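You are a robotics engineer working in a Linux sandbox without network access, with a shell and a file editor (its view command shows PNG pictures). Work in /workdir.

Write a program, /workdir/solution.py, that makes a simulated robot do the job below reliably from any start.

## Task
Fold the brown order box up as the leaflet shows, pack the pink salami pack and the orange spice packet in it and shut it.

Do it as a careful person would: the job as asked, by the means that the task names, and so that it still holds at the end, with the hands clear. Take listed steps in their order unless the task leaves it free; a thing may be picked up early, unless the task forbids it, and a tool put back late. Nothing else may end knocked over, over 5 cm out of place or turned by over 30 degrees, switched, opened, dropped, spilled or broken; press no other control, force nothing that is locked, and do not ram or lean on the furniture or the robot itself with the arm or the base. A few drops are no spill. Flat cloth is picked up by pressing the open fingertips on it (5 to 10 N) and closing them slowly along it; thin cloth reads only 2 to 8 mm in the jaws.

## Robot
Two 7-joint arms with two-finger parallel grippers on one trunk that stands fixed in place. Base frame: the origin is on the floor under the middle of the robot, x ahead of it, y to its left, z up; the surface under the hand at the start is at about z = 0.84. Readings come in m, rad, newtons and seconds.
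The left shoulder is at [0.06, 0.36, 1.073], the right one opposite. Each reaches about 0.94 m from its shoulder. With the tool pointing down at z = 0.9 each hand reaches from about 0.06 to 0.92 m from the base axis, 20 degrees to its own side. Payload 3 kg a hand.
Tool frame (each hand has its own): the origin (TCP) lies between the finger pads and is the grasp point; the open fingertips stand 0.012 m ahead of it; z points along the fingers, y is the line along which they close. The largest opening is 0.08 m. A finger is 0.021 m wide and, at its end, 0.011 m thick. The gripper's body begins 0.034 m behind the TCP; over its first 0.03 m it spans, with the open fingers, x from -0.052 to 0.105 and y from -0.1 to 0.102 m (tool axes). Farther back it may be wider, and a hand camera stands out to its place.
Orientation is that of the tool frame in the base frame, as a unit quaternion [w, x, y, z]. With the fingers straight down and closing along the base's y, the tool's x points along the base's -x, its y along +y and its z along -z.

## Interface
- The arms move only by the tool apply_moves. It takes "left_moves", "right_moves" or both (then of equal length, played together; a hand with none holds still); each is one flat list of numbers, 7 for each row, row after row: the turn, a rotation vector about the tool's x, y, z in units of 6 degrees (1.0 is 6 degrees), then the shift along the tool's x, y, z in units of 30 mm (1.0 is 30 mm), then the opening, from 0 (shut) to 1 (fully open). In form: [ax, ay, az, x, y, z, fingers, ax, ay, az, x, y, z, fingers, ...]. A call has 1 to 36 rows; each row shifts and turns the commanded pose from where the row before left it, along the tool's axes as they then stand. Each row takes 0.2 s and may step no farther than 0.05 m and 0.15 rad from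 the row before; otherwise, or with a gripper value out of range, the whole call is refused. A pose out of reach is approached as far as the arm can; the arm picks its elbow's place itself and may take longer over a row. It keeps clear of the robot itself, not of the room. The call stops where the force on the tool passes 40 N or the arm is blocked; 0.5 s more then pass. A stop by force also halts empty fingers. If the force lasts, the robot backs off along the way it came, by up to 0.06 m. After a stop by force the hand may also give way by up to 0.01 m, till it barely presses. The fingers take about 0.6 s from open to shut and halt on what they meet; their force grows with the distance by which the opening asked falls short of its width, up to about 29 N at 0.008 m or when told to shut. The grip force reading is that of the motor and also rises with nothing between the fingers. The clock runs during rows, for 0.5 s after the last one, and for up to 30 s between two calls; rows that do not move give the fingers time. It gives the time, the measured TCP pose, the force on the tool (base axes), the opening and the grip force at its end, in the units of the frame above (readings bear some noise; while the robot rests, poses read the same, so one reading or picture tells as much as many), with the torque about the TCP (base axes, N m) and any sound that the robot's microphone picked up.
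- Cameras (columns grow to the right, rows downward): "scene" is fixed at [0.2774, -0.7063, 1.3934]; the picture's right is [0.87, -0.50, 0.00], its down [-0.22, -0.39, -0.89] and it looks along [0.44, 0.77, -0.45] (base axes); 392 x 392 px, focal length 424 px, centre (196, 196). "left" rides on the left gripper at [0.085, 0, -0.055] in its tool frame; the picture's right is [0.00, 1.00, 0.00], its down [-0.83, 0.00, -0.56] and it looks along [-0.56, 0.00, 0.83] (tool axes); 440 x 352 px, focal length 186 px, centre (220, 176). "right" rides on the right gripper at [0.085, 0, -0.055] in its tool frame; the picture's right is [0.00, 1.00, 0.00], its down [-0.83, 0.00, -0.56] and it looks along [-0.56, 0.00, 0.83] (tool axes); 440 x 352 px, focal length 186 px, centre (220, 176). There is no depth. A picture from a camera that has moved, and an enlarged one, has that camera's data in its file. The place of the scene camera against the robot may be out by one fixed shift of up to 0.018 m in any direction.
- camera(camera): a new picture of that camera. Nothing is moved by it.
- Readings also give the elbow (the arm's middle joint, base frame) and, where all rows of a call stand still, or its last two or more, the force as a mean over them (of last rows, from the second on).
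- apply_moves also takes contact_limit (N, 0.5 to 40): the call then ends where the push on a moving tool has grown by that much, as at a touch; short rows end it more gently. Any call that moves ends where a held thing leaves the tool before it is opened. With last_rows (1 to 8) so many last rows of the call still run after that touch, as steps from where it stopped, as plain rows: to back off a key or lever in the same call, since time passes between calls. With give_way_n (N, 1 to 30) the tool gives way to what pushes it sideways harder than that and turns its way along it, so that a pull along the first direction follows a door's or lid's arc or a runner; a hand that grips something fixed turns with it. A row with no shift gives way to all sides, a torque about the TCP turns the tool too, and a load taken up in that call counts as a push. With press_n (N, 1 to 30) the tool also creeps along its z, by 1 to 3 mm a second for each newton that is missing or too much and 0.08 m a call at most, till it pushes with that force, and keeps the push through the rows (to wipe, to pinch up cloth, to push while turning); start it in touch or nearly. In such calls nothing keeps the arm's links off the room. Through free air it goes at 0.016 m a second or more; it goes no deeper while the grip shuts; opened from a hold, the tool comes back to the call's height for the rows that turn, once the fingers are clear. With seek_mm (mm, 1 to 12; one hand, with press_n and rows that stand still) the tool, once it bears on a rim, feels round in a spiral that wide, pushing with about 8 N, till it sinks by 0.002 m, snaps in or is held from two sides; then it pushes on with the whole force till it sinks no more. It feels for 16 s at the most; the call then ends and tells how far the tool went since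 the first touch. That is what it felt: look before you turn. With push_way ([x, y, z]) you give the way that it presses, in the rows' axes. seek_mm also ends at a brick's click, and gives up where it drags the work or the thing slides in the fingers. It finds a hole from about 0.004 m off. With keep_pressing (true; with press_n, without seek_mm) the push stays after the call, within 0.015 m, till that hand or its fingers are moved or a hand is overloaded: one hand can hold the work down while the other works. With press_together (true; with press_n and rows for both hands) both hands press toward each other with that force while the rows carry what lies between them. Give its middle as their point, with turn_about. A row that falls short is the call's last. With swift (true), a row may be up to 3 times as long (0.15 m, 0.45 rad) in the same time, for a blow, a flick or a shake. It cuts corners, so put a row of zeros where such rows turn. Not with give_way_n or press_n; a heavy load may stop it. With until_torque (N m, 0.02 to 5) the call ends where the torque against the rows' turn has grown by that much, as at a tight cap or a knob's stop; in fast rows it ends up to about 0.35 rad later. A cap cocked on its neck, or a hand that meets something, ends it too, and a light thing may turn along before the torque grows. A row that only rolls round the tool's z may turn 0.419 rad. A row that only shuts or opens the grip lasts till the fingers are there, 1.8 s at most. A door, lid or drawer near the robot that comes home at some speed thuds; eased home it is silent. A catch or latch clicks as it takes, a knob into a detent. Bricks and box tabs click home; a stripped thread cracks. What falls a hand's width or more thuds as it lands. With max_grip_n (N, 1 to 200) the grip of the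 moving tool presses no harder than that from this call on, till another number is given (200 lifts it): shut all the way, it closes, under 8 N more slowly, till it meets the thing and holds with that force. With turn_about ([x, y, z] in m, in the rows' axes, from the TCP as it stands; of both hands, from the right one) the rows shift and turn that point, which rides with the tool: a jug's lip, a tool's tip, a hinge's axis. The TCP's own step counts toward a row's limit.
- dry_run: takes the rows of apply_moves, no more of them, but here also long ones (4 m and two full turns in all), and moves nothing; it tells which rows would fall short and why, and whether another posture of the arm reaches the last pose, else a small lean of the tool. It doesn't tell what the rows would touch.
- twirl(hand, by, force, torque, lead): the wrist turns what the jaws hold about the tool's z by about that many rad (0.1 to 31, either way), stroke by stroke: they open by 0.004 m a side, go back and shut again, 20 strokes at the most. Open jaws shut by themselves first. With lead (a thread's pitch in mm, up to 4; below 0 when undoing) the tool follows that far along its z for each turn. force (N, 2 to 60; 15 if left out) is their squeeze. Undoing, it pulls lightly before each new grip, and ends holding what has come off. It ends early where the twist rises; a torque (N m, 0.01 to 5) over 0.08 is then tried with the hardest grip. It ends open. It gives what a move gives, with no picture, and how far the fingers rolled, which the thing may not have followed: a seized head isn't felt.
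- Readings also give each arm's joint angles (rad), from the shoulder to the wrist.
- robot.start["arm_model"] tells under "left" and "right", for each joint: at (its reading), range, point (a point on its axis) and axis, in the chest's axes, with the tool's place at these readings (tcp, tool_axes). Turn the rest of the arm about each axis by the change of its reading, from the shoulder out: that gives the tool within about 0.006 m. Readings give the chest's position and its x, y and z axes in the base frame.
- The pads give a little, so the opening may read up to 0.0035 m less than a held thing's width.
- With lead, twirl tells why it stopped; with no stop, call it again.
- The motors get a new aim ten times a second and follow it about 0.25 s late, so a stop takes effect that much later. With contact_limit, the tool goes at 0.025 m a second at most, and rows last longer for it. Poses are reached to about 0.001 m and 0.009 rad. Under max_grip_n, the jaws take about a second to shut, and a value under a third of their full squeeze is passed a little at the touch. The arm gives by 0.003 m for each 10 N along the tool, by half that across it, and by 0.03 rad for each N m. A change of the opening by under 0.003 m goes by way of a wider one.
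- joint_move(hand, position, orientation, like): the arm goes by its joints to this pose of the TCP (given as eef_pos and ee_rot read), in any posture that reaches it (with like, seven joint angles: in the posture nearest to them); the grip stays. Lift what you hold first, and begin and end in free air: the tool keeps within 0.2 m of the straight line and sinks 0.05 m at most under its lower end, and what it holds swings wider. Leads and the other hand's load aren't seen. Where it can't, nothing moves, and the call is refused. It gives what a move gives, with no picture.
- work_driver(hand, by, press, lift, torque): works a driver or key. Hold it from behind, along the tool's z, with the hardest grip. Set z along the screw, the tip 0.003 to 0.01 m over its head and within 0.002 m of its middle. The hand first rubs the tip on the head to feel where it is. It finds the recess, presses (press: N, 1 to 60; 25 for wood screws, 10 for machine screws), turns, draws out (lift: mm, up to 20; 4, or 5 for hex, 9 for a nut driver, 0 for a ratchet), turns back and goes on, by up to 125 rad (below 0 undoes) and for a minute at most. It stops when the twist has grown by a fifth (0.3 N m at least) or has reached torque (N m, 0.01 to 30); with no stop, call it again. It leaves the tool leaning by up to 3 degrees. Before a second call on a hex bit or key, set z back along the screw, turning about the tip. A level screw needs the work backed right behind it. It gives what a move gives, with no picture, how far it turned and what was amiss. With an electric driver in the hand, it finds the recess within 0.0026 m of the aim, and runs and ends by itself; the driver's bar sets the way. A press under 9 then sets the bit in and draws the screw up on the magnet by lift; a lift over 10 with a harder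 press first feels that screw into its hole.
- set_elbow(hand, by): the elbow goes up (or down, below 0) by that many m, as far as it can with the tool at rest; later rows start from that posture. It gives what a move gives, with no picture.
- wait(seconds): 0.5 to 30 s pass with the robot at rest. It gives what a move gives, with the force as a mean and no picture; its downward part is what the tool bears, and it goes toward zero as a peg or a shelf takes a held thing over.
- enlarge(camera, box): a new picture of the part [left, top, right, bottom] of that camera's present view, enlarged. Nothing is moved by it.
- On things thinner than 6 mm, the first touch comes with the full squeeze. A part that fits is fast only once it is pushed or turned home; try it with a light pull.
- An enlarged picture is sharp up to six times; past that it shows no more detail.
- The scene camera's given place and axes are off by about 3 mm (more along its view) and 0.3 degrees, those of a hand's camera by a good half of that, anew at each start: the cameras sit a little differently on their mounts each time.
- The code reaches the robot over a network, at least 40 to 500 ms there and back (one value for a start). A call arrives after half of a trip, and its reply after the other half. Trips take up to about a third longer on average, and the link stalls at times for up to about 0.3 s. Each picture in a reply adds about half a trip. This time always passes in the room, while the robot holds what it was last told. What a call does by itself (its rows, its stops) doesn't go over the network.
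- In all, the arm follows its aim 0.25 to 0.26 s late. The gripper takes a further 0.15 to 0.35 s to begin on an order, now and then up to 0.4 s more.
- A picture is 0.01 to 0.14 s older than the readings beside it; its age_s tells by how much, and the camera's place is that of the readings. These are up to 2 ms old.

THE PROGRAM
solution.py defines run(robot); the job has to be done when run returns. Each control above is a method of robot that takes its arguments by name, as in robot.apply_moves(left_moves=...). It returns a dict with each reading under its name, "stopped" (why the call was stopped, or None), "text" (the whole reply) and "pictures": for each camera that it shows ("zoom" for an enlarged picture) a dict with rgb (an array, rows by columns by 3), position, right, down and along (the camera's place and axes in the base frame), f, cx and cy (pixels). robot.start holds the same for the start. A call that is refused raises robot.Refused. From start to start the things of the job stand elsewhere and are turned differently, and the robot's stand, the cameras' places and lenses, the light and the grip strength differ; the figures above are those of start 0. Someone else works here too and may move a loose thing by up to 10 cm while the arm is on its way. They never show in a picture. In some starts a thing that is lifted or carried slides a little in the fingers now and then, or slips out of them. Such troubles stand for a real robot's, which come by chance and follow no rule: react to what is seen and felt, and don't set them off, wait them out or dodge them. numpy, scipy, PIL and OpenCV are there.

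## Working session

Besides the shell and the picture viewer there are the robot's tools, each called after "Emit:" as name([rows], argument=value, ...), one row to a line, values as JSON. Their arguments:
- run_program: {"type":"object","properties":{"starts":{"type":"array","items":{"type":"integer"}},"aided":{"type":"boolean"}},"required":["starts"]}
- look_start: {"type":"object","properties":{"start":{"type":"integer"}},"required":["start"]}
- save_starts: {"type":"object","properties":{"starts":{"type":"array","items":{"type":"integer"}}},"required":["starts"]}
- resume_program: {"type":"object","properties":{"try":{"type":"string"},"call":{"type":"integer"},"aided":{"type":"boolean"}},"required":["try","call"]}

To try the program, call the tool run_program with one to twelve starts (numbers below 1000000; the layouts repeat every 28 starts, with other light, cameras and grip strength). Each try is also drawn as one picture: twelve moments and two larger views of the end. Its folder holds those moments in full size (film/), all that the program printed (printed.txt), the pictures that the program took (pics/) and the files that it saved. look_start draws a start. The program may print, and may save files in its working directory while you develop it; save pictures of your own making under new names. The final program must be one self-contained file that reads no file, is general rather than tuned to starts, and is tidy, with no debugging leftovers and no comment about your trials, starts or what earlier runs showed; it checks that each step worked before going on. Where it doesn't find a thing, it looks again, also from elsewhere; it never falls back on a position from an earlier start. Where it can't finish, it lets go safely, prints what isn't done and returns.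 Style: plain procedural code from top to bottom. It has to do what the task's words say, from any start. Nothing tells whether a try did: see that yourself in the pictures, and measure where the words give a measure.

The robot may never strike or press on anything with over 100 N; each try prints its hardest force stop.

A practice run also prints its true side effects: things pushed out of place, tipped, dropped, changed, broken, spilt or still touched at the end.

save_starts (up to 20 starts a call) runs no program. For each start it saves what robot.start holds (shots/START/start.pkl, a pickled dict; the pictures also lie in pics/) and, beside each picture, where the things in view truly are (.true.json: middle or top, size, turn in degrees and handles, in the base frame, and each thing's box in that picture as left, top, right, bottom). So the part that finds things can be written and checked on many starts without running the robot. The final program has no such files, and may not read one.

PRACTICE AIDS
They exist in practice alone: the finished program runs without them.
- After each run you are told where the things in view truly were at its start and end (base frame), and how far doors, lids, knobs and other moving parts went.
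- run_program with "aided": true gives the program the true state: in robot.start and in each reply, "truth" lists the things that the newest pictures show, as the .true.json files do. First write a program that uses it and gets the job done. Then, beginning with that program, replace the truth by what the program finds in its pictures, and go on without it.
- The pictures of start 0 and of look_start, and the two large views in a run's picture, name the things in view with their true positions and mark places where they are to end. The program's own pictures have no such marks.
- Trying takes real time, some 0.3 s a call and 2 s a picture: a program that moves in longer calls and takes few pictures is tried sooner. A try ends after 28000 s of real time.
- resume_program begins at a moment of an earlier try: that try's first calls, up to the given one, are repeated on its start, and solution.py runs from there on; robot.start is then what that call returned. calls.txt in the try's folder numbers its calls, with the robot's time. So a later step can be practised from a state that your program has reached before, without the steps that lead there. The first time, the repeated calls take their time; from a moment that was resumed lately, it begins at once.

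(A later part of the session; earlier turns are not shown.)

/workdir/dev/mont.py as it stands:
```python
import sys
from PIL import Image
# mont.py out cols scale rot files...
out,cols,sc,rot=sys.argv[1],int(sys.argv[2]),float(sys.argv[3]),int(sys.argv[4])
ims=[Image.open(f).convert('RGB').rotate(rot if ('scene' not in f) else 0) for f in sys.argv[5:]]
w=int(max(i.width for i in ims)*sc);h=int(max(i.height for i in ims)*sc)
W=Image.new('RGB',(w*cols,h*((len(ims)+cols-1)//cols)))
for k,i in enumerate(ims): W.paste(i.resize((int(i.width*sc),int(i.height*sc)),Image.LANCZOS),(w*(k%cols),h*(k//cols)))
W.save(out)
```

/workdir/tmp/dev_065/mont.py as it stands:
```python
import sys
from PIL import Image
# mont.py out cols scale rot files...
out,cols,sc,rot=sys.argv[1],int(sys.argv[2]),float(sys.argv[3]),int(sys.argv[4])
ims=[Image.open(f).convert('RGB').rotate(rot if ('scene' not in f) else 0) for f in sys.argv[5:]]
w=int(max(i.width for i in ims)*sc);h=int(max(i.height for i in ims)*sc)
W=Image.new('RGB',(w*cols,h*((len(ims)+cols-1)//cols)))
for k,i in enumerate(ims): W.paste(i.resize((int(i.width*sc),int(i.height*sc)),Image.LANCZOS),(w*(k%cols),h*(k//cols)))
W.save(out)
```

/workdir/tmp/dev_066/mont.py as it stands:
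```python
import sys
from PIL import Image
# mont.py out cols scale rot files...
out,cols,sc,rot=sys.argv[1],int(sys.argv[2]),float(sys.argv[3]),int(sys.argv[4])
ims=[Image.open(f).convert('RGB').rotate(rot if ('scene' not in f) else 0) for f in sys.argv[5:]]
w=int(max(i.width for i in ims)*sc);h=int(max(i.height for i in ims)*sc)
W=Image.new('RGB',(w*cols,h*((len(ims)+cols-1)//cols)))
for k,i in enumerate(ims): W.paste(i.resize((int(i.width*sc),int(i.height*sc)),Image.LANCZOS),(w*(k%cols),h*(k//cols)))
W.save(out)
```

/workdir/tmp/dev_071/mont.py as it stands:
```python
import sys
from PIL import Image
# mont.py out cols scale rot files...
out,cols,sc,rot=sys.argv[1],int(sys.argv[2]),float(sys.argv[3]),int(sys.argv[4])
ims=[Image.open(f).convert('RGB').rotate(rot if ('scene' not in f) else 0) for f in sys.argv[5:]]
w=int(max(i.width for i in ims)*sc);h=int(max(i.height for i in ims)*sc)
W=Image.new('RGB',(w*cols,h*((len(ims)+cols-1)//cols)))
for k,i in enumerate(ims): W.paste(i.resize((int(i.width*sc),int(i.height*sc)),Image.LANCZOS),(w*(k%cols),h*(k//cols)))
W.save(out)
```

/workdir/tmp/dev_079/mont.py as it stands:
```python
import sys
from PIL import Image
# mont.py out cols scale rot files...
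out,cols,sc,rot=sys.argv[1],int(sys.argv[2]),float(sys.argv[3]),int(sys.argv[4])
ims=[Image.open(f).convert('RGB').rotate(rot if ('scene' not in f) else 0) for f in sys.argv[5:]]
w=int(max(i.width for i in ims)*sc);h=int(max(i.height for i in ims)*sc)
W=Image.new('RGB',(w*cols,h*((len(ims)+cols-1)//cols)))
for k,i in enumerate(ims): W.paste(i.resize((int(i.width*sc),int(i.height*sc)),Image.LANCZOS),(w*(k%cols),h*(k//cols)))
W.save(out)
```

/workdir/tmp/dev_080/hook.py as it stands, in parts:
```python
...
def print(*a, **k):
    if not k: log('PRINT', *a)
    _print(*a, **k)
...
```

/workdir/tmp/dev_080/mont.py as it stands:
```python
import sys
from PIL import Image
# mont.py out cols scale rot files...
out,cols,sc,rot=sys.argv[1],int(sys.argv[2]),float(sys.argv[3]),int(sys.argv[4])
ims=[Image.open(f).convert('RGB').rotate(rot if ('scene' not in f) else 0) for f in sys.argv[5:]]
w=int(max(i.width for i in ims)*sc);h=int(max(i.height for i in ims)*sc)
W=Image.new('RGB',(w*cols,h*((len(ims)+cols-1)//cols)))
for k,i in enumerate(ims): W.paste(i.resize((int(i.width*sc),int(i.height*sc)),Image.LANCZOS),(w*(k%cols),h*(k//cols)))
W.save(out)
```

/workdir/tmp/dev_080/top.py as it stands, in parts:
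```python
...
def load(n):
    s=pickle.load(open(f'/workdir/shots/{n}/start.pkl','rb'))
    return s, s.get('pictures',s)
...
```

```bash
cd /workdir; python3 - <<'E'
import json,glob
for s in (70,72,76,78,81,82,66,60):
    T={}
    for k in range(s%28,1200,28):
        for f in glob.glob(f'shots/{k}/pics/*.true.json'):
            tt=json.load(open(f)); T.update({t['name']:t for t in (tt['things'] if isinstance(tt,dict) else tt)})
    print(s,[(n,t.get('centre'),t.get('yaw')) for n,t in T.items() if 'leaflet' in n or 'tray' in n])
E
cat runs/080_*/printed.txt | sort | uniq -c
F=""; for d in runs/080_*; do F="$F $(ls $d/pics/*.png | tail -7 | head -1)"; done; echo $F; python3 dev/mont.py tmp/m.png 4 0.8 0 $F
F=""; for d in runs/080_*; do F="$F $(ls $d/pics/*left.png | tail -1)"; done; python3 dev/mont.py tmp/m2.png 4 0.8 0 $F
```

```text
70 [('small steel tray', [0.639, -0.165, 0.846], -26.0)]
72 [('small steel tray', [0.695, -0.299, 0.846], -155.0)]
76 [('small steel tray', [0.665, -0.228, 0.846], 77.0), ('order box leaflet', [0.877, -0.215, 0.973], -90.0)]
78 [('small steel tray', [0.641, -0.02, 0.846], -173.0), ('order box leaflet', [0.863, -0.054, 0.973], -93.0)]
81 [('small steel tray', [0.636, -0.223, 0.846], 139.0), ('order box leaflet', [0.877, -0.165, 0.973], -90.0)]
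82 []
66 [('small steel tray', [0.674, -0.223, 0.846], -13.0)]
60 []
     12 The box is folded, packed and shut.
runs/080_start253/pics/494_left.png runs/080_start70/pics/425_right.png runs/080_start72/pics/426_right.png runs/080_start73/pics/418_right.png runs/080_start74/pics/420_right.png runs/080_start75/pics/414_right.png runs/080_start76/pics/424_right.png runs/080_start78/pics/426_right.png runs/080_start80/pics/419_right.png runs/080_start81/pics/443_right.png runs/080_start82/pics/416_right.png runs/080_start83/pics/411_right.png
```

View /workdir/tmp/m.png

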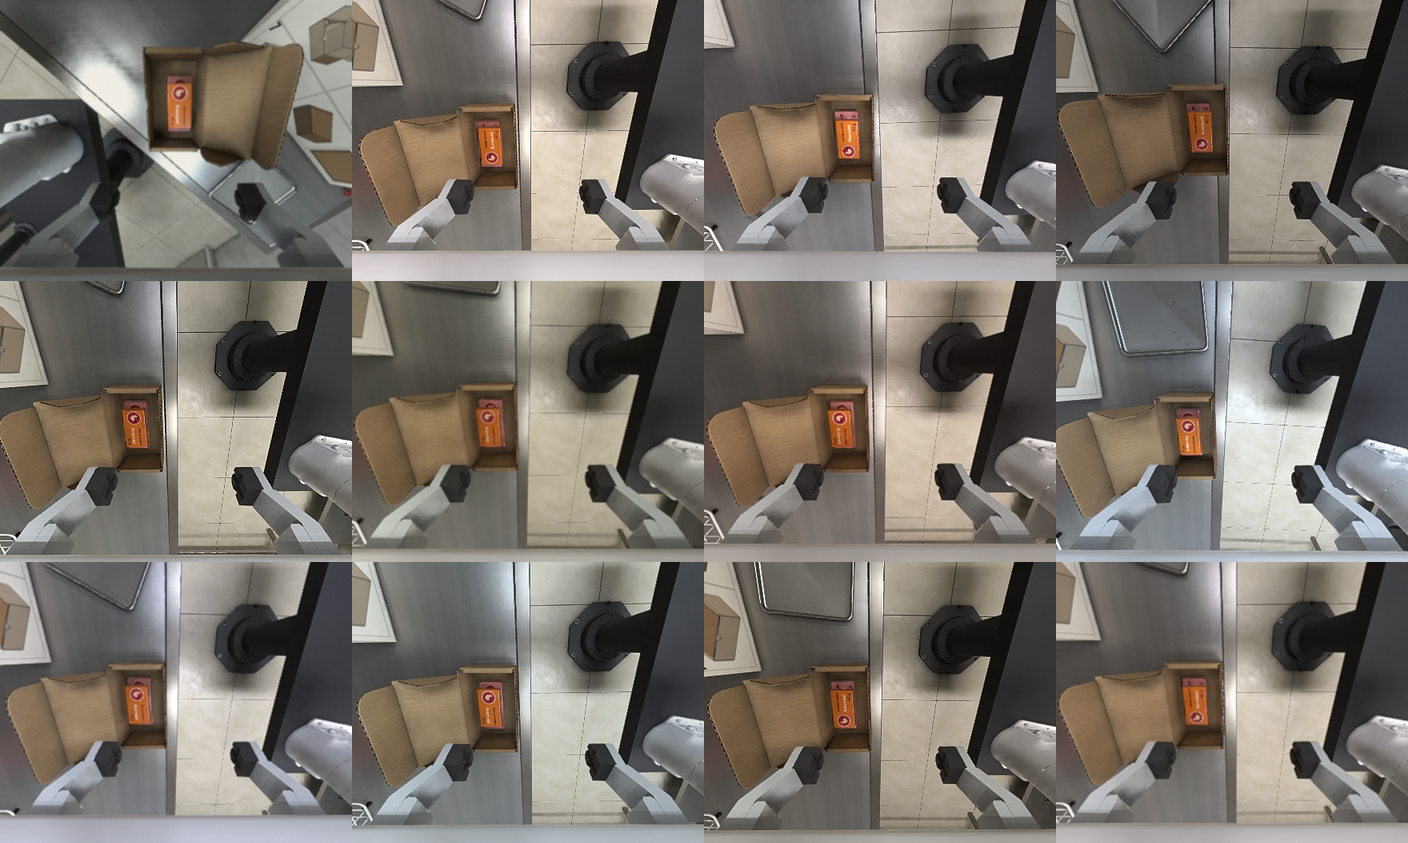

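View /workdir/tmp/m2.png

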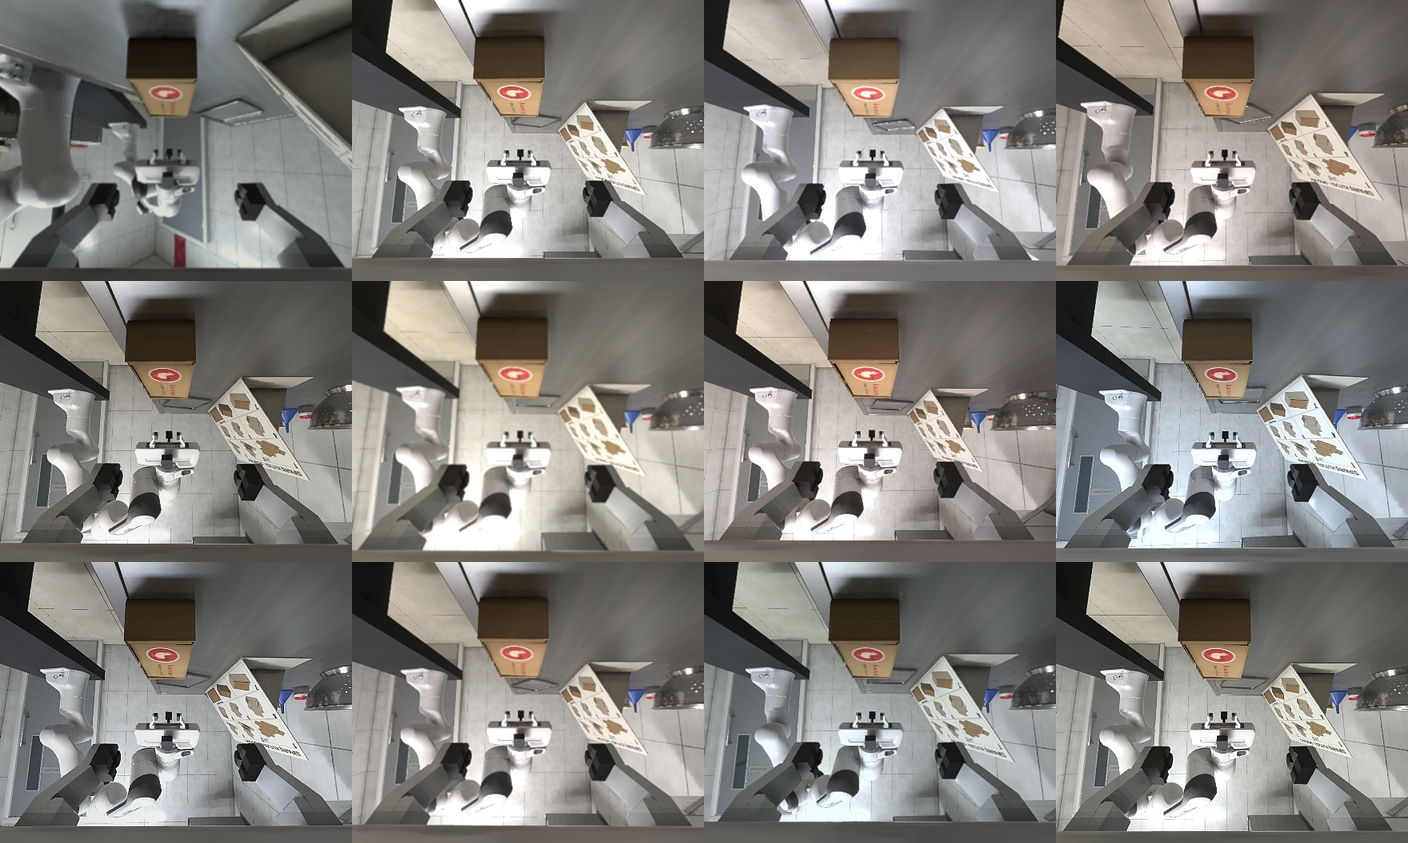

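Emit:
save_starts(starts=[70,98,126,154,82,110,138,166,66,94,122,150,72,100,128,88,116])

```text
shots/70: start.pkl, pics/000_scene.true.json, pics/000_right.true.json, pics/000_left.true.json
shots/98: start.pkl, pics/000_scene.true.json, pics/000_right.true.json, pics/000_left.true.json
shots/126: start.pkl, pics/000_scene.true.json, pics/000_right.true.json, pics/000_left.true.json
shots/154: start.pkl, pics/000_scene.true.json, pics/000_right.true.json, pics/000_left.true.json
shots/82: start.pkl, pics/000_scene.true.json, pics/000_right.true.json, pics/000_left.true.json
shots/110: start.pkl, pics/000_scene.true.json, pics/000_right.true.json, pics/000_left.true.json
shots/138: start.pkl, pics/000_scene.true.json, pics/000_right.true.json, pics/000_left.true.json
shots/166: start.pkl, pics/000_scene.true.json, pics/000_right.true.json, pics/000_left.true.json
shots/66: start.pkl, pics/000_scene.true.json, pics/000_right.true.json, pics/000_left.true.json
shots/94: start.pkl, pics/000_scene.true.json, pics/000_right.true.json, pics/000_left.true.json
shots/122: start.pkl, pics/000_scene.true.json, pics/000_right.true.json, pics/000_left.true.json
shots/150: start.pkl, pics/000_scene.true.json, pics/000_right.true.json, pics/000_left.true.json
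shots/72: start.pkl, pics/000_scene.true.json, pics/000_right.true.json, pics/000_left.true.json
shots/100: start.pkl, pics/000_scene.true.json, pics/000_right.true.json, pics/000_left.true.json
shots/128: start.pkl, pics/000_scene.true.json, pics/000_right.true.json, pics/000_left.true.json
shots/88: start.pkl, pics/000_scene.true.json, pics/000_right.true.json, pics/000_left.true.json
shots/116: start.pkl, pics/000_scene.true.json, pics/000_right.true.json, pics/000_left.true.json
```

```bash
cd /workdir; python3 - <<'E'
import json,glob
for s in (70,82,66,72,60):
    T={}
    for k in range(s%28,1200,28):
        for f in glob.glob(f'shots/{k}/pics/*.true.json'):
            tt=json.load(open(f)); T.update({t['name']:t for t in (tt['things'] if isinstance(tt,dict) else tt)})
    print(s,[(n,t.get('centre'),t.get('yaw')) for n,t in T.items() if 'leaflet' in n or 'tray' in n])
E
```

```text
70 [('small steel tray', [0.639, -0.165, 0.846], -26.0), ('order box leaflet', [0.873, -0.154, 0.973], -89.0)]
82 [('small steel tray', [0.645, -0.079, 0.846], -4.0), ('order box leaflet', [0.868, -0.099, 0.973], -89.0)]
66 [('small steel tray', [0.674, -0.223, 0.846], -13.0), ('order box leaflet', [0.911, -0.205, 0.973], -87.0)]
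72 [('small steel tray', [0.695, -0.299, 0.846], -155.0)]
60 [('small steel tray', [0.643, -0.344, 0.846], -9.0), ('order box leaflet', [0.877, -0.265, 0.973], -90.0)]
```

Emit:
run_program(starts=[90,120,93,95,99,105,135,84,281,97,109,106])

```text
start 90: the program ran to its end; ended at 926 s after 450 calls; force stops 1, the hardest at 40 N; side effects: none; picture: runs/082_start90/film.png
truly, at the start (base frame, m): brown order box middle [0.697, 0.297, 0.841], turned -108.0 degrees; pink salami pack middle [0.648, -0.115, 0.853], turned -98.0 degrees; brown order box inside top [0.7, 0.296, 0.843], turned -108.0 degrees; orange spice packet middle [0.727, -0.137, 0.852], turned -107.0 degrees; small steel tray middle [0.687, -0.124, 0.846], turned -102.0 degrees; brown order box right front ear middle [0.593, 0.22, 0.841], turned to -0.0 degrees (shut 90.0, open 0.0); brown order box front wall middle [0.624, 0.321, 0.841], turned to 0.0 degrees (shut 90.0, open 0.0); brown order box left front ear middle [0.657, 0.42, 0.841], turned to -0.0 degrees (shut 90.0, open 0.0); brown order box right inner wall middle [0.64, 0.12, 0.841], turned to -0.0 degrees (shut 90.0, open 0.0); brown order box right outer wall middle [0.66, 0.184, 0.841], turned to -0.0 degrees (shut 90.0, open 0.0); order box leaflet middle [0.909, -0.103, 0.973], turned -88.0 degrees; brown order box right wall top middle [0.65, 0.152, 0.841], turned to -0.0 degrees (shut 90.0, open 0.0); brown order box left outer wall middle [0.733, 0.411, 0.841], turned to -0.0 degrees (shut 90.0, open 0.0); brown order box left wall top middle [0.743, 0.443, 0.841], turned to -0.0 degrees (shut 90.0, open 0.0); brown order box right back ear middle [0.737, 0.174, 0.841], turned to 0.0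 degrees (shut 90.0, open 0.0); brown order box back wall middle [0.77, 0.274, 0.841], turned to -0.0 degrees (shut 90.0, open 0.0)
truly, at the end (base frame, m): brown order box middle [0.61, 0.144, 0.841], turned -89.0 degrees; brown order box left wall top middle [0.609, 0.229, 0.903], turned to 87.3 degrees (shut 90.0, open 0.0); brown order box right wall top middle [0.611, 0.059, 0.903], turned to 87.6 degrees (shut 90.0, open 0.0); brown order box left outer wall middle [0.609, 0.233, 0.872], turned to 89.5 degrees (shut 90.0, open 0.0); brown order box right outer wall middle [0.611, 0.056, 0.872], turned to 89.5 degrees (shut 90.0, open 0.0); brown order box left inner wall middle [0.609, 0.225, 0.873], turned to 92.0 degrees (shut 90.0, open 0.0); brown order box right inner wall middle [0.611, 0.063, 0.873], turned to 91.8 degrees (shut 90.0, open 0.0); small steel tray middle [0.687, -0.124, 0.846], turned -102.0 degrees; brown order box lid middle [0.612, 0.144, 0.9], turned to 93.0 degrees (shut 90.0, open 0.0); brown order box back wall middle [0.657, 0.145, 0.872], turned to 90.0 degrees (shut 90.0, open 0.0); brown order box front wall middle [0.564, 0.143, 0.872], turned to 90.6 degrees (shut 90.0, open 0.0); order box leaflet middle [0.909, -0.103, 0.973], turned -88.0 degrees
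truly, parts that move: brown order box right front ear turns from 90 (shut) to 0 (open) degrees: -0 at the start, -16.5 to 170.4 on the way, 89.4 at the end; brown order box front wall turns from 90 (shut) to 0 (open) degrees: 0 at the start, -0.4 to 145.3 on the way, 90.6 at the end; brown order box left front ear turns from 90 (shut) to 0 (open) degrees: -0 at the start, -16.3 to 162.8 on the way, 89.4 at the end; brown order box right inner wall turns from 90 (shut) to 0 (open) degrees: -0 at the start, -0 to 110.1 on the way, 91.8 at the end; brown order box right outer wall turns from 90 (shut) to 0 (open) degrees: -0 at the start, -0.2 to 90.4 on the way, 89.5 at the end; brown order box right wall top turns from 90 (shut) to 0 (open) degrees: -0 at the start, -0 to 91.8 on the way, 87.6 at the end; brown order box left outer wall turns from 90 (shut) to 0 (open) degrees: -0 at the start, -1.4 to 90.4 on the way, 89.5 at the end; brown order box left wall top turns from 90 (shut) to 0 (open) degrees: -0 at the start, -1.4 to 91.3 on the way, 87.3 at the end
pack_spice: the fingers did not get down beside the spice packet
The box is folded, packed and shut.

start 120: the program ran to its end; ended at 853 s after 455 calls; force stops 0; side effects: none; picture: runs/082_start120/film.png
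truly, at the start (base frame, m): brown order box middle [0.749, 0.277, 0.841], turned 37.0 degrees; pink salami pack middle [0.674, -0.105, 0.853], turned 50.0 degrees; brown order box inside top [0.747, 0.28, 0.843], turned 37.0 degrees; orange spice packet middle [0.618, -0.045, 0.852], turned 41.0 degrees; brown order box left lid wing middle [0.578, 0.338, 0.841], turned to 0.0 degrees (shut 90.0, open 0.0); brown order box left back ear middle [0.62, 0.274, 0.841], turned to 0.0 degrees (shut 90.0, open 0.0); small steel tray middle [0.645, -0.077, 0.846], turned 46.0 degrees; brown order box lid middle [0.657, 0.398, 0.841], turned to -0.0 degrees (shut 90.0, open 0.0); brown order box tuck flap middle [0.614, 0.456, 0.841], turned to -0.0 degrees (shut 90.0, open 0.0); brown order box back wall middle [0.703, 0.338, 0.841], turned to -0.0 degrees (shut 90.0, open 0.0); brown order box left wall top middle [0.627, 0.185, 0.841], turned to -0.0 degrees (shut 90.0, open 0.0); brown order box left outer wall middle [0.654, 0.205, 0.841], turned to -0.0 degrees (shut 90.0, open 0.0); brown order box left inner wall middle [0.6, 0.165, 0.841], turned to -0.0 degrees (shut 90.0, open 0.0); brown order box right lid wing middle [0.737, 0.457, 0.841], turned to 0.0 degrees (shut 90.0, open 0.0); brown order box left front ear middle [0.71, 0.153, 0.841], turned to -0.0 degrees (shut 90.0, open 0.0); brown order box right back ear middle [0.787, 0.4, 0.841], turned to 0.0 degrees (shut 90.0, open 0.0)
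truly, at the end (base frame, m): brown order box middle [0.578, 0.187, 0.841], turned -88.0 degrees; brown order box left wall top middle [0.575, 0.273, 0.902], turned to 90.5 degrees (shut 90.0, open 0.0); brown order box right wall top middle [0.581, 0.102, 0.903], turned to 90.0 degrees (shut 90.0, open 0.0); brown order box left outer wall middle [0.575, 0.276, 0.872], turned to 89.5 degrees (shut 90.0, open 0.0); brown order box left inner wall middle [0.575, 0.269, 0.873], turned to 88.8 degrees (shut 90.0, open 0.0); brown order box right outer wall middle [0.581, 0.099, 0.872], turned to 89.5 degrees (shut 90.0, open 0.0); brown order box right inner wall middle [0.58, 0.106, 0.873], turned to 89.3 degrees (shut 90.0, open 0.0); small steel tray middle [0.645, -0.077, 0.846], turned 46.0 degrees; brown order box lid middle [0.58, 0.187, 0.9], turned to 93.1 degrees (shut 90.0, open 0.0); brown order box back wall middle [0.624, 0.189, 0.872], turned to 89.8 degrees (shut 90.0, open 0.0); brown order box front wall middle [0.532, 0.186, 0.872], turned to 90.7 degrees (shut 90.0, open 0.0); order box leaflet middle [0.877, -0.065, 0.973], turned -90.0 degrees
truly, parts that move: brown order box left lid wing turns from 90 (shut) to 0 (open) degrees: 0 at the start, -0.1 to 172 on the way, 90.9 at the end; brown order box left back ear turns from 90 (shut) to 0 (open) degrees: 0 at the start, -3 to 164.2 on the way, 89.4 at the end; brown order box lid turns from 90 (shut) to 0 (open) degrees: -0 at the start, -96.7 to 93.1 on the way, 93.1 at the end; brown order box tuck flap turns from 90 (shut) to 0 (open) degrees: -0 at the start, -5.8 to 110 on the way, 86.3 at the end; brown order box back wall turns from 90 (shut) to 0 (open) degrees: -0 at the start,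 -0 to 137.9 on the way, 89.8 at the end; brown order box left wall top turns from 90 (shut) to 0 (open) degrees: -0 at the start, -0.2 to 94.4 on the way, 90.5 at the end; brown order box left outer wall turns from 90 (shut) to 0 (open) degrees: -0 at the start, -1.4 to 90.4 on the way, 89.5 at the end; brown order box left inner wall turns from 90 (shut) to 0 (open) degrees: -0 at the start, -0.1 to 111.3 on the way, 88.8 at the end
pack_spice: the right hand was stopped: stopped in row 6 (right hand): the held thing left the tool; the commanded pose is now the measured one
The box is folded, packed and shut.

start 93: the program ran to its end; ended at 815 s after 427 calls; force stops 0; side effects: none; picture: runs/082_start93/film.png
truly, at the start (base frame, m): brown order box middle [0.627, 0.342, 0.841], turned -55.0 degrees; pink salami pack middle [0.611, -0.124, 0.853], turned -109.0 degrees; brown order box inside top [0.63, 0.344, 0.843], turned -55.0 degrees; orange spice packet middle [0.684, -0.161, 0.852], turned -118.0 degrees; brown order box left front ear middle [0.505, 0.385, 0.841], turned to -0.0 degrees (shut 90.0, open 0.0); brown order box left outer wall middle [0.559, 0.439, 0.841], turned to -0.0 degrees (shut 90.0, open 0.0); brown order box front wall middle [0.564, 0.298, 0.841], turned to 0.0 degrees (shut 90.0, open 0.0); brown order box left wall top middle [0.54, 0.467, 0.841], turned to -0.0 degrees (shut 90.0, open 0.0); brown order box left back ear middle [0.629, 0.471, 0.841], turned to 0.0 degrees (shut 90.0, open 0.0); brown order box back wall middle [0.69, 0.386, 0.841], turned to -0.0 degrees (shut 90.0, open 0.0); brown order box left inner wall middle [0.521, 0.494, 0.841], turned to -0.0 degrees (shut 90.0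, open 0.0); small steel tray middle [0.648, -0.14, 0.846], turned -113.0 degrees; brown order box right front ear middle [0.625, 0.212, 0.841], turned to -0.0 degrees (shut 90.0, open 0.0); brown order box right outer wall middle [0.695, 0.244, 0.841], turned to -0.0 degrees (shut 90.0, open 0.0); brown order box left lid wing middle [0.695, 0.51, 0.841], turned to 0.0 degrees (shut 90.0, open 0.0); brown order box lid middle [0.752, 0.429, 0.841], turned to -0.0 degrees (shut 90.0, open 0.0)
truly, at the end (base frame, m): brown order box left wall top middle [0.577, 0.273, 0.903], turned to 90.3 degrees (shut 90.0, open 0.0); brown order box right wall top middle [0.58, 0.102, 0.903], turned to 89.8 degrees (shut 90.0, open 0.0); brown order box right outer wall middle [0.58, 0.099, 0.872], turned to 89.5 degrees (shut 90.0, open 0.0); brown order box left outer wall middle [0.577, 0.276, 0.872], turned to 89.5 degrees (shut 90.0, open 0.0); brown order box right inner wall middle [0.58, 0.106, 0.873], turned to 89.5 degrees (shut 90.0, open 0.0); brown order box left inner wall middle [0.577, 0.269, 0.873], turned to 89.0 degrees (shut 90.0, open 0.0); brown order box lid middle [0.581, 0.187, 0.9], turned to 93.1 degrees (shut 90.0, open 0.0); small steel tray middle [0.648, -0.14, 0.846], turned -113.0 degrees; brown order box back wall middle [0.625, 0.188, 0.872], turned to 89.9 degrees (shut 90.0, open 0.0); brown order box front wall middle [0.533, 0.187, 0.872], turned to 90.6 degrees (shut 90.0, open 0.0); order box leaflet middle [0.877, -0.065, 0.973], turned -90.0 degrees
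truly, parts that move: brown order box left front ear turns from 90 (shut) to 0 (open) degrees: -0 at the start, -31.1 to 162.9 on the way, 89.4 at the end; brown order box left outer wall turns from 90 (shut) to 0 (open) degrees: -0 at the start, -1.4 to 90.4 on the way, 89.5 at the end; brown order box front wall turns from 90 (shut) to 0 (open) degrees: 0 at the start, -0.2 to 150.7 on the way, 90.6 at the end; brown order box left wall top turns from 90 (shut) to 0 (open) degrees: -0 at the start, -0.5 to 92.8 on the way, 90.3 at the end; brown order box left back ear turns from 90 (shut) to 0 (open) degrees: 0 at the start, -3 to 158.8 on the way, 89.4 at the end; brown order box back wall turns from 90 (shut) to 0 (open) degrees: -0 at the start, -0 to 138.1 on the way, 89.9 at the end; brown order box left inner wall turns from 90 (shut) to 0 (open) degrees: -0 at the start, -0.4 to 111.7 on the way, 89 at the end; brown order box right front ear turns from 90 (shut) to 0 (open) degrees: -0 at the start, -31.1 to 169.7 on the way, 89.4 at the end
lay_blank_ready: the flat box does not look as it should
The box is folded, packed and shut.

start 95: the program ran to its end; ended at 901 s after 416 calls; force stops 0; side effects: none; picture: runs/082_start95/film.png
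truly, at the start (base frame, m): brown order box middle [0.644, 0.262, 0.841], turned -44.0 degrees; pink salami pack middle [0.632, -0.29, 0.853], turned -3.0 degrees; brown order box inside top [0.647, 0.265, 0.843], turned -44.0 degrees; orange spice packet middle [0.647, -0.209, 0.852], turned -12.0 degrees; small steel tray middle [0.637, -0.25, 0.846], turned -7.0 degrees; brown order box front wall middle [0.591, 0.207, 0.841], turned to 0.0 degrees (shut 90.0, open 0.0); brown order box left front ear middle [0.516, 0.281, 0.841], turned to -0.0 degrees (shut 90.0, open 0.0); brown order box left outer wall middle [0.559, 0.345, 0.841], turned to -0.0 degrees (shut 90.0, open 0.0); brown order box left wall top middle [0.534, 0.368, 0.841], turned to -0.0 degrees (shut 90.0, open 0.0); order box leaflet middle [0.858, -0.151, 0.973], turned -89.0 degrees; brown order box right front ear middle [0.667, 0.135, 0.841], turned to -0.0 degrees (shut 90.0, open 0.0); brown order box back wall middle [0.698, 0.318, 0.841], turned to -0.0 degrees (shut 90.0, open 0.0); brown order box left inner wall middle [0.51, 0.391, 0.841], turned to -0.0 degrees (shut 90.0, open 0.0); brown order box left back ear middle [0.621, 0.389, 0.841], turned to 0.0 degrees (shut 90.0, open 0.0); brown order box right outer wall middle [0.73, 0.179, 0.841], turned to -0.0 degrees (shut 90.0, open 0.0); brown order box right wall top middle [0.754, 0.156, 0.841], turned to -0.0 degrees (shut 90.0, open 0.0)
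truly, at the end (base frame, m): brown order box middle [0.587, 0.191, 0.841], turned -90.0 degrees; brown order box left wall top middle [0.588, 0.277, 0.903], turned to 88.7 degrees (shut 90.0, open 0.0); brown order box right wall top middle [0.587, 0.106, 0.903], turned to 88.0 degrees (shut 90.0, open 0.0); brown order box left outer wall middle [0.588, 0.28, 0.872], turned to 89.5 degrees (shut 90.0, open 0.0); brown order box left inner wall middle [0.588, 0.273, 0.873], turned to 90.7 degrees (shut 90.0, open 0.0); brown order box right outer wall middle [0.587, 0.103, 0.872], turned to 89.5 degrees (shut 90.0, open 0.0); brown order box right inner wall middle [0.587, 0.11, 0.873], turned to 91.3 degrees (shut 90.0, open 0.0); brown order box lid middle [0.59, 0.191, 0.9], turned to 93.6 degrees (shut 90.0, open 0.0); brown order box back wall middle [0.634, 0.191, 0.872], turned to 89.3 degrees (shut 90.0, open 0.0); brown order box front wall middle [0.542, 0.192, 0.872], turned to 91.2 degrees (shut 90.0, open 0.0); order box leaflet middle [0.858, -0.151, 0.973], turned -89.0 degrees; small steel tray middle [0.637, -0.25, 0.846], turned -7.0 degrees
truly, parts that move: brown order box front wall turns from 90 (shut) to 0 (open) degrees: 0 at the start, 0 to 148.9 on the way, 91.2 at the end; brown order box left front ear turns from 90 (shut) to 0 (open) degrees: -0 at the start, -25.9 to 165.3 on the way, 89.4 at the end; brown order box left outer wall turns from 90 (shut) to 0 (open) degrees: -0 at the start, -1.4 to 90.4 on the way, 89.5 at the end; brown order box left wall top turns from 90 (shut) to 0 (open) degrees: -0 at the start, -0 to 91.4 on the way, 88.7 at the end; brown order box right front ear turns from 90 (shut) to 0 (open) degrees: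 -0 at the start, -25.9 to 160.4 on the way, 89.4 at the end; brown order box back wall turns from 90 (shut) to 0 (open) degrees: -0 at the start, -0 to 137.7 on the way, 89.3 at the end; brown order box left inner wall turns from 90 (shut) to 0 (open) degrees: -0 at the start, -0 to 111 on the way, 90.7 at the end; brown order box left back ear turns from 90 (shut) to 0 (open) degrees: 0 at the start, -2.7 to 162.7 on the way, 89.4 at the end
The box is folded, packed and shut.

start 99: the program ran to its end; ended at 711 s after 363 calls; force stops 0; side effects: none; picture: runs/082_start99/film.png
truly, at the start (base frame, m): brown order box middle [0.689, 0.268, 0.841], turned -86.0 degrees; pink salami pack middle [0.697, -0.204, 0.853], turned 84.0 degrees; brown order box inside top [0.693, 0.269, 0.843], turned -86.0 degrees; orange spice packet middle [0.617, -0.184, 0.852], turned 75.0 degrees; brown order box left front ear middle [0.606, 0.368, 0.841], turned to -0.0 degrees (shut 90.0, open 0.0); brown order box front wall middle [0.612, 0.263, 0.841], turned to 0.0 degrees (shut 90.0, open 0.0); brown order box left outer wall middle [0.681, 0.387, 0.841], turned to -0.0 degrees (shut 90.0, open 0.0); brown order box left wall top middle [0.679, 0.421, 0.841], turned to -0.0 degrees (shut 90.0, open 0.0); brown order box left inner wall middle [0.676, 0.454, 0.841], turned to -0.0 degrees (shut 90.0, open 0.0); brown order box right front ear middle [0.621, 0.159, 0.841], turned to -0.0 degrees (shut 90.0, open 0.0); brown order box left back ear middle [0.757, 0.378, 0.841], turned to 0.0 degrees (shut 90.0, open 0.0); brown order box back wall middle [0.766, 0.274, 0.841], turned to -0.0 degrees (shut 90.0, open 0.0); brown order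 box right outer wall middle [0.697, 0.15, 0.841], turned to -0.0 degrees (shut 90.0, open 0.0); small steel tray middle [0.657, -0.197, 0.846], turned 80.0 degrees; brown order box right wall top middle [0.699, 0.116, 0.841], turned to -0.0 degrees (shut 90.0, open 0.0); brown order box right back ear middle [0.771, 0.169, 0.841], turned to 0.0 degrees (shut 90.0, open 0.0)
truly, at the end (base frame, m): brown order box middle [0.617, 0.155, 0.841], turned -90.0 degrees; pink salami pack middle [0.684, -0.19, 0.853], turned 84.0 degrees; brown order box inside top [0.621, 0.155, 0.843], turned -90.0 degrees; orange spice packet middle [0.604, -0.17, 0.852], turned 75.0 degrees; brown order box left front ear middle [0.563, 0.26, 0.87], turned to -12.6 degrees (shut 90.0, open 0.0); brown order box left inner wall middle [0.617, 0.341, 0.842], turned to -0.0 degrees (shut 90.0, open 0.0); brown order box left wall top middle [0.617, 0.308, 0.842], turned to 0.0 degrees (shut 90.0, open 0.0); brown order box left lid wing middle [0.727, 0.254, 0.926], turned to 0.4 degrees (shut 90.0, open 0.0); brown order box left outer wall middle [0.617, 0.274, 0.842], turned to 0.3 degrees (shut 90.0, open 0.0); brown order box left back ear middle [0.682, 0.26, 0.864], turned to -0.8 degrees (shut 90.0, open 0.0); brown order box front wall middle [0.567, 0.155, 0.872], turned to 83.7 degrees (shut 90.0, open 0.0); brown order box lid middle [0.727, 0.155, 0.926], turned to 3.3 degrees (shut 90.0, open 0.0); brown order box tuck flap middle [0.768, 0.155, 0.985], turned to 0.4 degrees (shut 90.0, open 0.0); brown order box back wall middle [0.682, 0.155, 0.865], turned to 51.5 degrees (shut 90.0, open 0.0); brown order box right front ear middle [0.587, 0.071, 0.872], turned to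 92.1 degrees (shut 90.0, open 0.0); brown order box right lid wing middle [0.727, 0.056, 0.925], turned to 0.0 degrees (shut 90.0, open 0.0)
truly, parts that move: brown order box left front ear turns from 90 (shut) to 0 (open) degrees: -0 at the start, -31.3 to -0 on the way, -12.6 at the end; brown order box front wall turns from 90 (shut) to 0 (open) degrees: 0 at the start, -0.3 to 150.8 on the way, 83.7 at the end; brown order box left outer wall turns from 90 (shut) to 0 (open) degrees: -0 at the start, -1.4 to 0.4 on the way, 0.3 at the end; brown order box left wall top turns from 90 (shut) to 0 (open) degrees: -0 at the start, -0 to 0.1 on the way, 0 at the end; brown order box left inner wall turns from 90 (shut) to 0 (open) degrees: -0 at the start, -0 to 0.1 on the way, -0 at the end; brown order box right front ear turns from 90 (shut) to 0 (open) degrees: -0 at the start, -31.3 to 164.2 on the way, 92.1 at the end; brown order box left back ear turns from 90 (shut) to 0 (open) degrees: 0 at the start, -2.8 to 0 on the way, -0.8 at the end; brown order box back wall turns from 90 (shut) to 0 (open) degrees: -0 at the start, -0 to 137.9 on the way, 51.5 at the end
build_right_side: the side wall did not come up
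build_right_side: the side wall did not come up
build_right_side: the side wall did not come up
build_right_side: the side wall did not come up
build_right_side: the side wall did not come up
Not done: build right side, open lid wide, build left side, prepare right wing, prepare left wing, prepare tuck, place for packing, pack salami, pack spice, bring lid over, shut lid

start 105: the program ran to its end; ended at 894 s after 434 calls; force stops 1, the hardest at 40 N; side effects: none; picture: runs/082_start105/film.png
truly, at the start (base frame, m): brown order box middle [0.704, 0.385, 0.841], turned -65.0 degrees; pink salami pack middle [0.649, -0.096, 0.853], turned 26.0 degrees; brown order box inside top [0.708, 0.386, 0.843], turned -65.0 degrees; orange spice packet middle [0.623, -0.018, 0.852], turned 17.0 degrees; small steel tray middle [0.634, -0.059, 0.846], turned 22.0 degrees; order box leaflet middle [0.86, -0.047, 0.973], turned -90.0 degrees; brown order box left front ear middle [0.591, 0.447, 0.841], turned to -0.0 degrees (shut 90.0, open 0.0); brown order box front wall middle [0.635, 0.352, 0.841], turned to 0.0 degrees (shut 90.0, open 0.0); brown order box left wall top middle [0.639, 0.523, 0.841], turned to -0.0 degrees (shut 90.0, open 0.0); brown order box left outer wall middle [0.654, 0.492, 0.841], turned to -0.0 degrees (shut 90.0, open 0.0); brown order box left inner wall middle [0.625, 0.553, 0.841], turned to -0.0 degrees (shut 90.0, open 0.0); brown order box right front ear middle [0.681, 0.257, 0.841], turned to -0.0 degrees (shut 90.0, open 0.0); brown order box left back ear middle [0.728, 0.512, 0.841], turned to 0.0 degrees (shut 90.0, open 0.0); brown order box right inner wall middle [0.784, 0.216, 0.841],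 turned to -0.0 degrees (shut 90.0, open 0.0); brown order box right wall top middle [0.769, 0.246, 0.841], turned to -0.0 degrees (shut 90.0, open 0.0)
truly, at the end (base frame, m): brown order box middle [0.573, 0.194, 0.841], turned -88.0 degrees; brown order box left wall top middle [0.571, 0.28, 0.903], turned to 90.4 degrees (shut 90.0, open 0.0); brown order box right wall top middle [0.576, 0.109, 0.903], turned to 89.3 degrees (shut 90.0, open 0.0); brown order box left outer wall middle [0.571, 0.283, 0.872], turned to 89.5 degrees (shut 90.0, open 0.0); brown order box left inner wall middle [0.571, 0.276, 0.873], turned to 88.9 degrees (shut 90.0, open 0.0); brown order box right outer wall middle [0.576, 0.106, 0.872], turned to 89.5 degrees (shut 90.0, open 0.0); brown order box right inner wall middle [0.575, 0.113, 0.873], turned to 90.0 degrees (shut 90.0, open 0.0); small steel tray middle [0.634, -0.059, 0.846], turned 22.0 degrees; brown order box lid middle [0.574, 0.194, 0.9], turned to 92.6 degrees (shut 90.0, open 0.0); brown order box back wall middle [0.619, 0.196, 0.872], turned to 90.4 degrees (shut 90.0, open 0.0); brown order box front wall middle [0.527, 0.193, 0.872], turned to 90.1 degrees (shut 90.0, open 0.0); order box leaflet middle [0.86, -0.047, 0.973], turned -90.0 degrees
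truly, parts that move: brown order box left front ear turns from 90 (shut) to 0 (open) degrees: -0 at the start, -30.5 to 168 on the way, 89.4 at the end; brown order box front wall turns from 90 (shut) to 0 (open) degrees: 0 at the start, -0.3 to 150.5 on the way, 90.1 at the end; brown order box left wall top turns from 90 (shut) to 0 (open) degrees: -0 at the start, -0 to 93.6 on the way, 90.4 at the end; brown order box left outer wall turns from 90 (shut) to 0 (open) degrees: -0 at the start, -1.4 to 90.4 on the way, 89.5 at the end; brown order box left inner wall turns from 90 (shut) to 0 (open) degrees: -0 at the start, -0 to 110.2 on the way, 88.9 at the end; brown order box right front ear turns from 90 (shut) to 0 (open) degrees: -0 at the start, -30.5 to 170.4 on the way, 89.4 at the end; brown order box left back ear turns from 90 (shut) to 0 (open) degrees: 0 at the start, -3 to 158.8 on the way, 89.4 at the end; brown order box right inner wall turns from 90 (shut) to 0 (open) degrees: -0 at the start, -0 to 110.7 on the way, 90 at the end
The box is folded, packed and shut.

start 135: the program ran to its end; ended at 865 s after 400 calls; force stops 0; side effects: none; picture: runs/082_start135/film.png
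truly, at the start (base frame, m): brown order box middle [0.713, 0.236, 0.841], turned -64.0 degrees; pink salami pack middle [0.757, -0.214, 0.853], turned -177.0 degrees; brown order box inside top [0.717, 0.238, 0.843], turned -64.0 degrees; orange spice packet middle [0.751, -0.296, 0.852], turned 174.0 degrees; brown order box left front ear middle [0.6, 0.297, 0.841], turned to -0.0 degrees (shut 90.0, open 0.0); brown order box left wall top middle [0.646, 0.373, 0.841], turned to -0.0 degrees (shut 90.0, open 0.0); brown order box left inner wall middle [0.632, 0.403, 0.841], turned to -0.0 degrees (shut 90.0, open 0.0); brown order box left outer wall middle [0.661, 0.343, 0.841], turned to -0.0 degrees (shut 90.0, open 0.0); brown order box front wall middle [0.645, 0.202, 0.841], turned to 0.0 degrees (shut 90.0, open 0.0); brown order box left back ear middle [0.735, 0.364, 0.841], turned to 0.0 degrees (shut 90.0, open 0.0); brown order box back wall middle [0.783, 0.27, 0.841], turned to -0.0 degrees (shut 90.0, open 0.0); brown order box right front ear middle [0.692, 0.109, 0.841], turned to -0.0 degrees (shut 90.0, open 0.0); small steel tray middle [0.757, -0.254, 0.846], turned 179.0 degrees; brown order box left lid wing middle [0.806, 0.392, 0.841], turned to 0.0 degrees (shut 90.0, open 0.0); brown order box right outer wall middle [0.766, 0.129, 0.841], turned to -0.0 degrees (shut 90.0, open 0.0); brown order box lid middle [0.85, 0.303, 0.841], turned to -0.0 degrees (shut 90.0, open 0.0)
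truly, at the end (base frame, m): brown order box middle [0.668, 0.094, 0.841], turned -91.0 degrees; brown order box left wall top middle [0.67, 0.179, 0.902], turned to 90.9 degrees (shut 90.0, open 0.0); brown order box right wall top middle [0.666, 0.009, 0.903], turned to 90.0 degrees (shut 90.0, open 0.0); brown order box left outer wall middle [0.67, 0.182, 0.872], turned to 89.5 degrees (shut 90.0, open 0.0); brown order box left inner wall middle [0.67, 0.175, 0.873], turned to 88.4 degrees (shut 90.0, open 0.0); brown order box right outer wall middle [0.666, 0.005, 0.872], turned to 89.5 degrees (shut 90.0, open 0.0); brown order box right inner wall middle [0.666, 0.012, 0.873], turned to 89.3 degrees (shut 90.0, open 0.0); brown order box lid middle [0.67, 0.094, 0.9], turned to 93.6 degrees (shut 90.0, open 0.0); brown order box back wall middle [0.715, 0.093, 0.872], turned to 89.3 degrees (shut 90.0, open 0.0); brown order box front wall middle [0.622, 0.095, 0.872], turned to 91.2 degrees (shut 90.0, open 0.0); small steel tray middle [0.757, -0.254, 0.846], turned 179.0 degrees; order box leaflet middle [0.97, -0.156, 0.973], turned -90.0 degrees
truly, parts that move: brown order box left front ear turns from 90 (shut) to 0 (open) degrees: -0 at the start, -33.1 to 165.4 on the way, 89.4 at the end; brown order box left wall top turns from 90 (shut) to 0 (open) degrees: -0 at the start, -0.1 to 94.9 on the way, 90.9 at the end; brown order box left inner wall turns from 90 (shut) to 0 (open) degrees: -0 at the start, -0 to 109.8 on the way, 88.4 at the end; brown order box left outer wall turns from 90 (shut) to 0 (open) degrees: -0 at the start, -1.3 to 90.4 on the way, 89.5 at the end; brown order box front wall turns from 90 (shut) to 0 (open) degrees: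 0 at the start, -0.4 to 151.3 on the way, 91.2 at the end; brown order box left back ear turns from 90 (shut) to 0 (open) degrees: 0 at the start, -2.8 to 154.1 on the way, 89.4 at the end; brown order box back wall turns from 90 (shut) to 0 (open) degrees: -0 at the start, -0 to 137.7 on the way, 89.3 at the end; brown order box right front ear turns from 90 (shut) to 0 (open) degrees: -0 at the start, -33.1 to 164.6 on the way, 89.4 at the end
The box is folded, packed and shut.

start 84: the program ran to its end; ended at 938 s after 421 calls; force stops 0; side effects: none; picture: runs/082_start84/film.png
truly, at the start (base frame, m): brown order box middle [0.689, 0.246, 0.841], turned -65.0 degrees; pink salami pack middle [0.683, -0.071, 0.853], turned 98.0 degrees; brown order box inside top [0.693, 0.248, 0.843], turned -65.0 degrees; orange spice packet middle [0.601, -0.073, 0.852], turned 89.0 degrees; brown order box left front ear middle [0.577, 0.31, 0.841], turned to -0.0 degrees (shut 90.0, open 0.0); brown order box front wall middle [0.62, 0.214, 0.841], turned to 0.0 degrees (shut 90.0, open 0.0); brown order box left outer wall middle [0.64, 0.354, 0.841], turned to -0.0 degrees (shut 90.0, open 0.0); brown order box left wall top middle [0.625, 0.385, 0.841], turned to -0.0 degrees (shut 90.0, open 0.0); brown order box left inner wall middle [0.612, 0.415, 0.841], turned to -0.0 degrees (shut 90.0, open 0.0); small steel tray middle [0.643, -0.075, 0.846], turned 94.0 degrees; brown order box left back ear middle [0.714, 0.373, 0.841], turned to 0.0 degrees (shut 90.0, open 0.0); brown order box right front ear middle [0.665, 0.119, 0.841], turned to -0.0 degrees (shut 90.0, open 0.0); brown order box back wall middle [0.759, 0.278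, 0.841], turned to -0.0 degrees (shut 90.0, open 0.0); brown order box right outer wall middle [0.739, 0.138, 0.841], turned to -0.0 degrees (shut 90.0, open 0.0); brown order box left lid wing middle [0.786, 0.399, 0.841], turned to 0.0 degrees (shut 90.0, open 0.0); order box leaflet middle [0.859, -0.193, 0.973], turned -87.0 degrees
truly, at the end (base frame, m): brown order box middle [0.577, 0.184, 0.841], turned -88.0 degrees; brown order box left wall top middle [0.574, 0.269, 0.902], turned to 91.5 degrees (shut 90.0, open 0.0); brown order box right wall top middle [0.58, 0.099, 0.902], turned to 90.7 degrees (shut 90.0, open 0.0); brown order box left outer wall middle [0.574, 0.272, 0.872], turned to 89.5 degrees (shut 90.0, open 0.0); brown order box right outer wall middle [0.58, 0.096, 0.872], turned to 89.5 degrees (shut 90.0, open 0.0); brown order box left inner wall middle [0.574, 0.265, 0.873], turned to 87.8 degrees (shut 90.0, open 0.0); brown order box right inner wall middle [0.58, 0.103, 0.873], turned to 88.6 degrees (shut 90.0, open 0.0); small steel tray middle [0.643, -0.075, 0.846], turned 94.0 degrees; brown order box lid middle [0.577, 0.184, 0.9], turned to 91.7 degrees (shut 90.0, open 0.0); brown order box front wall middle [0.53, 0.182, 0.872], turned to 89.2 degrees (shut 90.0, open 0.0); order box leaflet middle [0.859, -0.193, 0.973], turned -87.0 degrees
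truly, parts that move: brown order box left front ear turns from 90 (shut) to 0 (open) degrees: -0 at the start, -32.8 to 167.1 on the way, 89.4 at the end; brown order box front wall turns from 90 (shut) to 0 (open) degrees: 0 at the start, -0.4 to 151 on the way, 89.2 at the end; brown order box left outer wall turns from 90 (shut) to 0 (open) degrees: -0 at the start, -1.4 to 90.4 on the way, 89.5 at the end; brown order box left wall top turns from 90 (shut) to 0 (open) degrees: -0 at the start, -0 to 94 on the way, 91.5 at the end; brown order box left inner wall turns from 90 (shut) to 0 (open) degrees: -0 at the start, -0.1 to 110.4 on the way, 87.8 at the end; brown order box left back ear turns from 90 (shut) to 0 (open) degrees: 0 at the start, -3.6 to 159 on the way, 89.4 at the end; brown order box right front ear turns from 90 (shut) to 0 (open) degrees: -0 at the start, -32.8 to 166.7 on the way, 89.4 at the end; brown order box back wall turns from 90 (shut) to 0 (open) degrees: -0 at the start, -0 to 138.3 on the way, 91.2 at the end
The box is folded, packed and shut.

start 281: the program ran to its end; ended at 1051 s after 498 calls; force stops 0; side effects: none; picture: runs/082_start281/film.png
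truly, at the start (base frame, m): brown order box middle [0.251, 0.674, 0.841], turned -41.0 degrees; pink salami pack middle [0.594, 0.234, 0.853], turned -36.0 degrees; brown order box inside top [0.253, 0.677, 0.843], turned -41.0 degrees; orange spice packet middle [0.65, 0.294, 0.852], turned -45.0 degrees; brown order box right inner wall middle [0.391, 0.552, 0.841], turned to -0.0 degrees (shut 90.0, open 0.0); brown order box right wall top middle [0.366, 0.574, 0.841], turned to -0.0 degrees (shut 90.0, open 0.0); brown order box right outer wall middle [0.341, 0.596, 0.841], turned to -0.0 degrees (shut 90.0, open 0.0); brown order box right front ear middle [0.281, 0.548, 0.841], turned to -0.0 degrees (shut 90.0, open 0.0); brown order box right back ear middle [0.379, 0.662, 0.841], turned to 0.0 degrees (shut 90.0, open 0.0); small steel tray middle [0.619, 0.264, 0.846], turned -40.0 degrees; brown order box right lid wing middle [0.425, 0.724, 0.841], turned to 0.0 degrees (shut 90.0, open 0.0); brown order box front wall middle [0.201, 0.616, 0.841], turned to 0.0 degrees (shut 90.0, open 0.0); order box leaflet middle [0.737, 0.503, 0.973], turned -45.0 degrees; brown order box back wall middle [0.301, 0.732, 0.841], turned to -0.0 degrees (shut 90.0, open 0.0); brown order box lid middle [0.35, 0.789, 0.841], turned to -0.0 degrees (shut 90.0, open 0.0); brown order box left front ear middle [0.122, 0.685, 0.841], turned to -0.0 degrees (shut 90.0, open 0.0)
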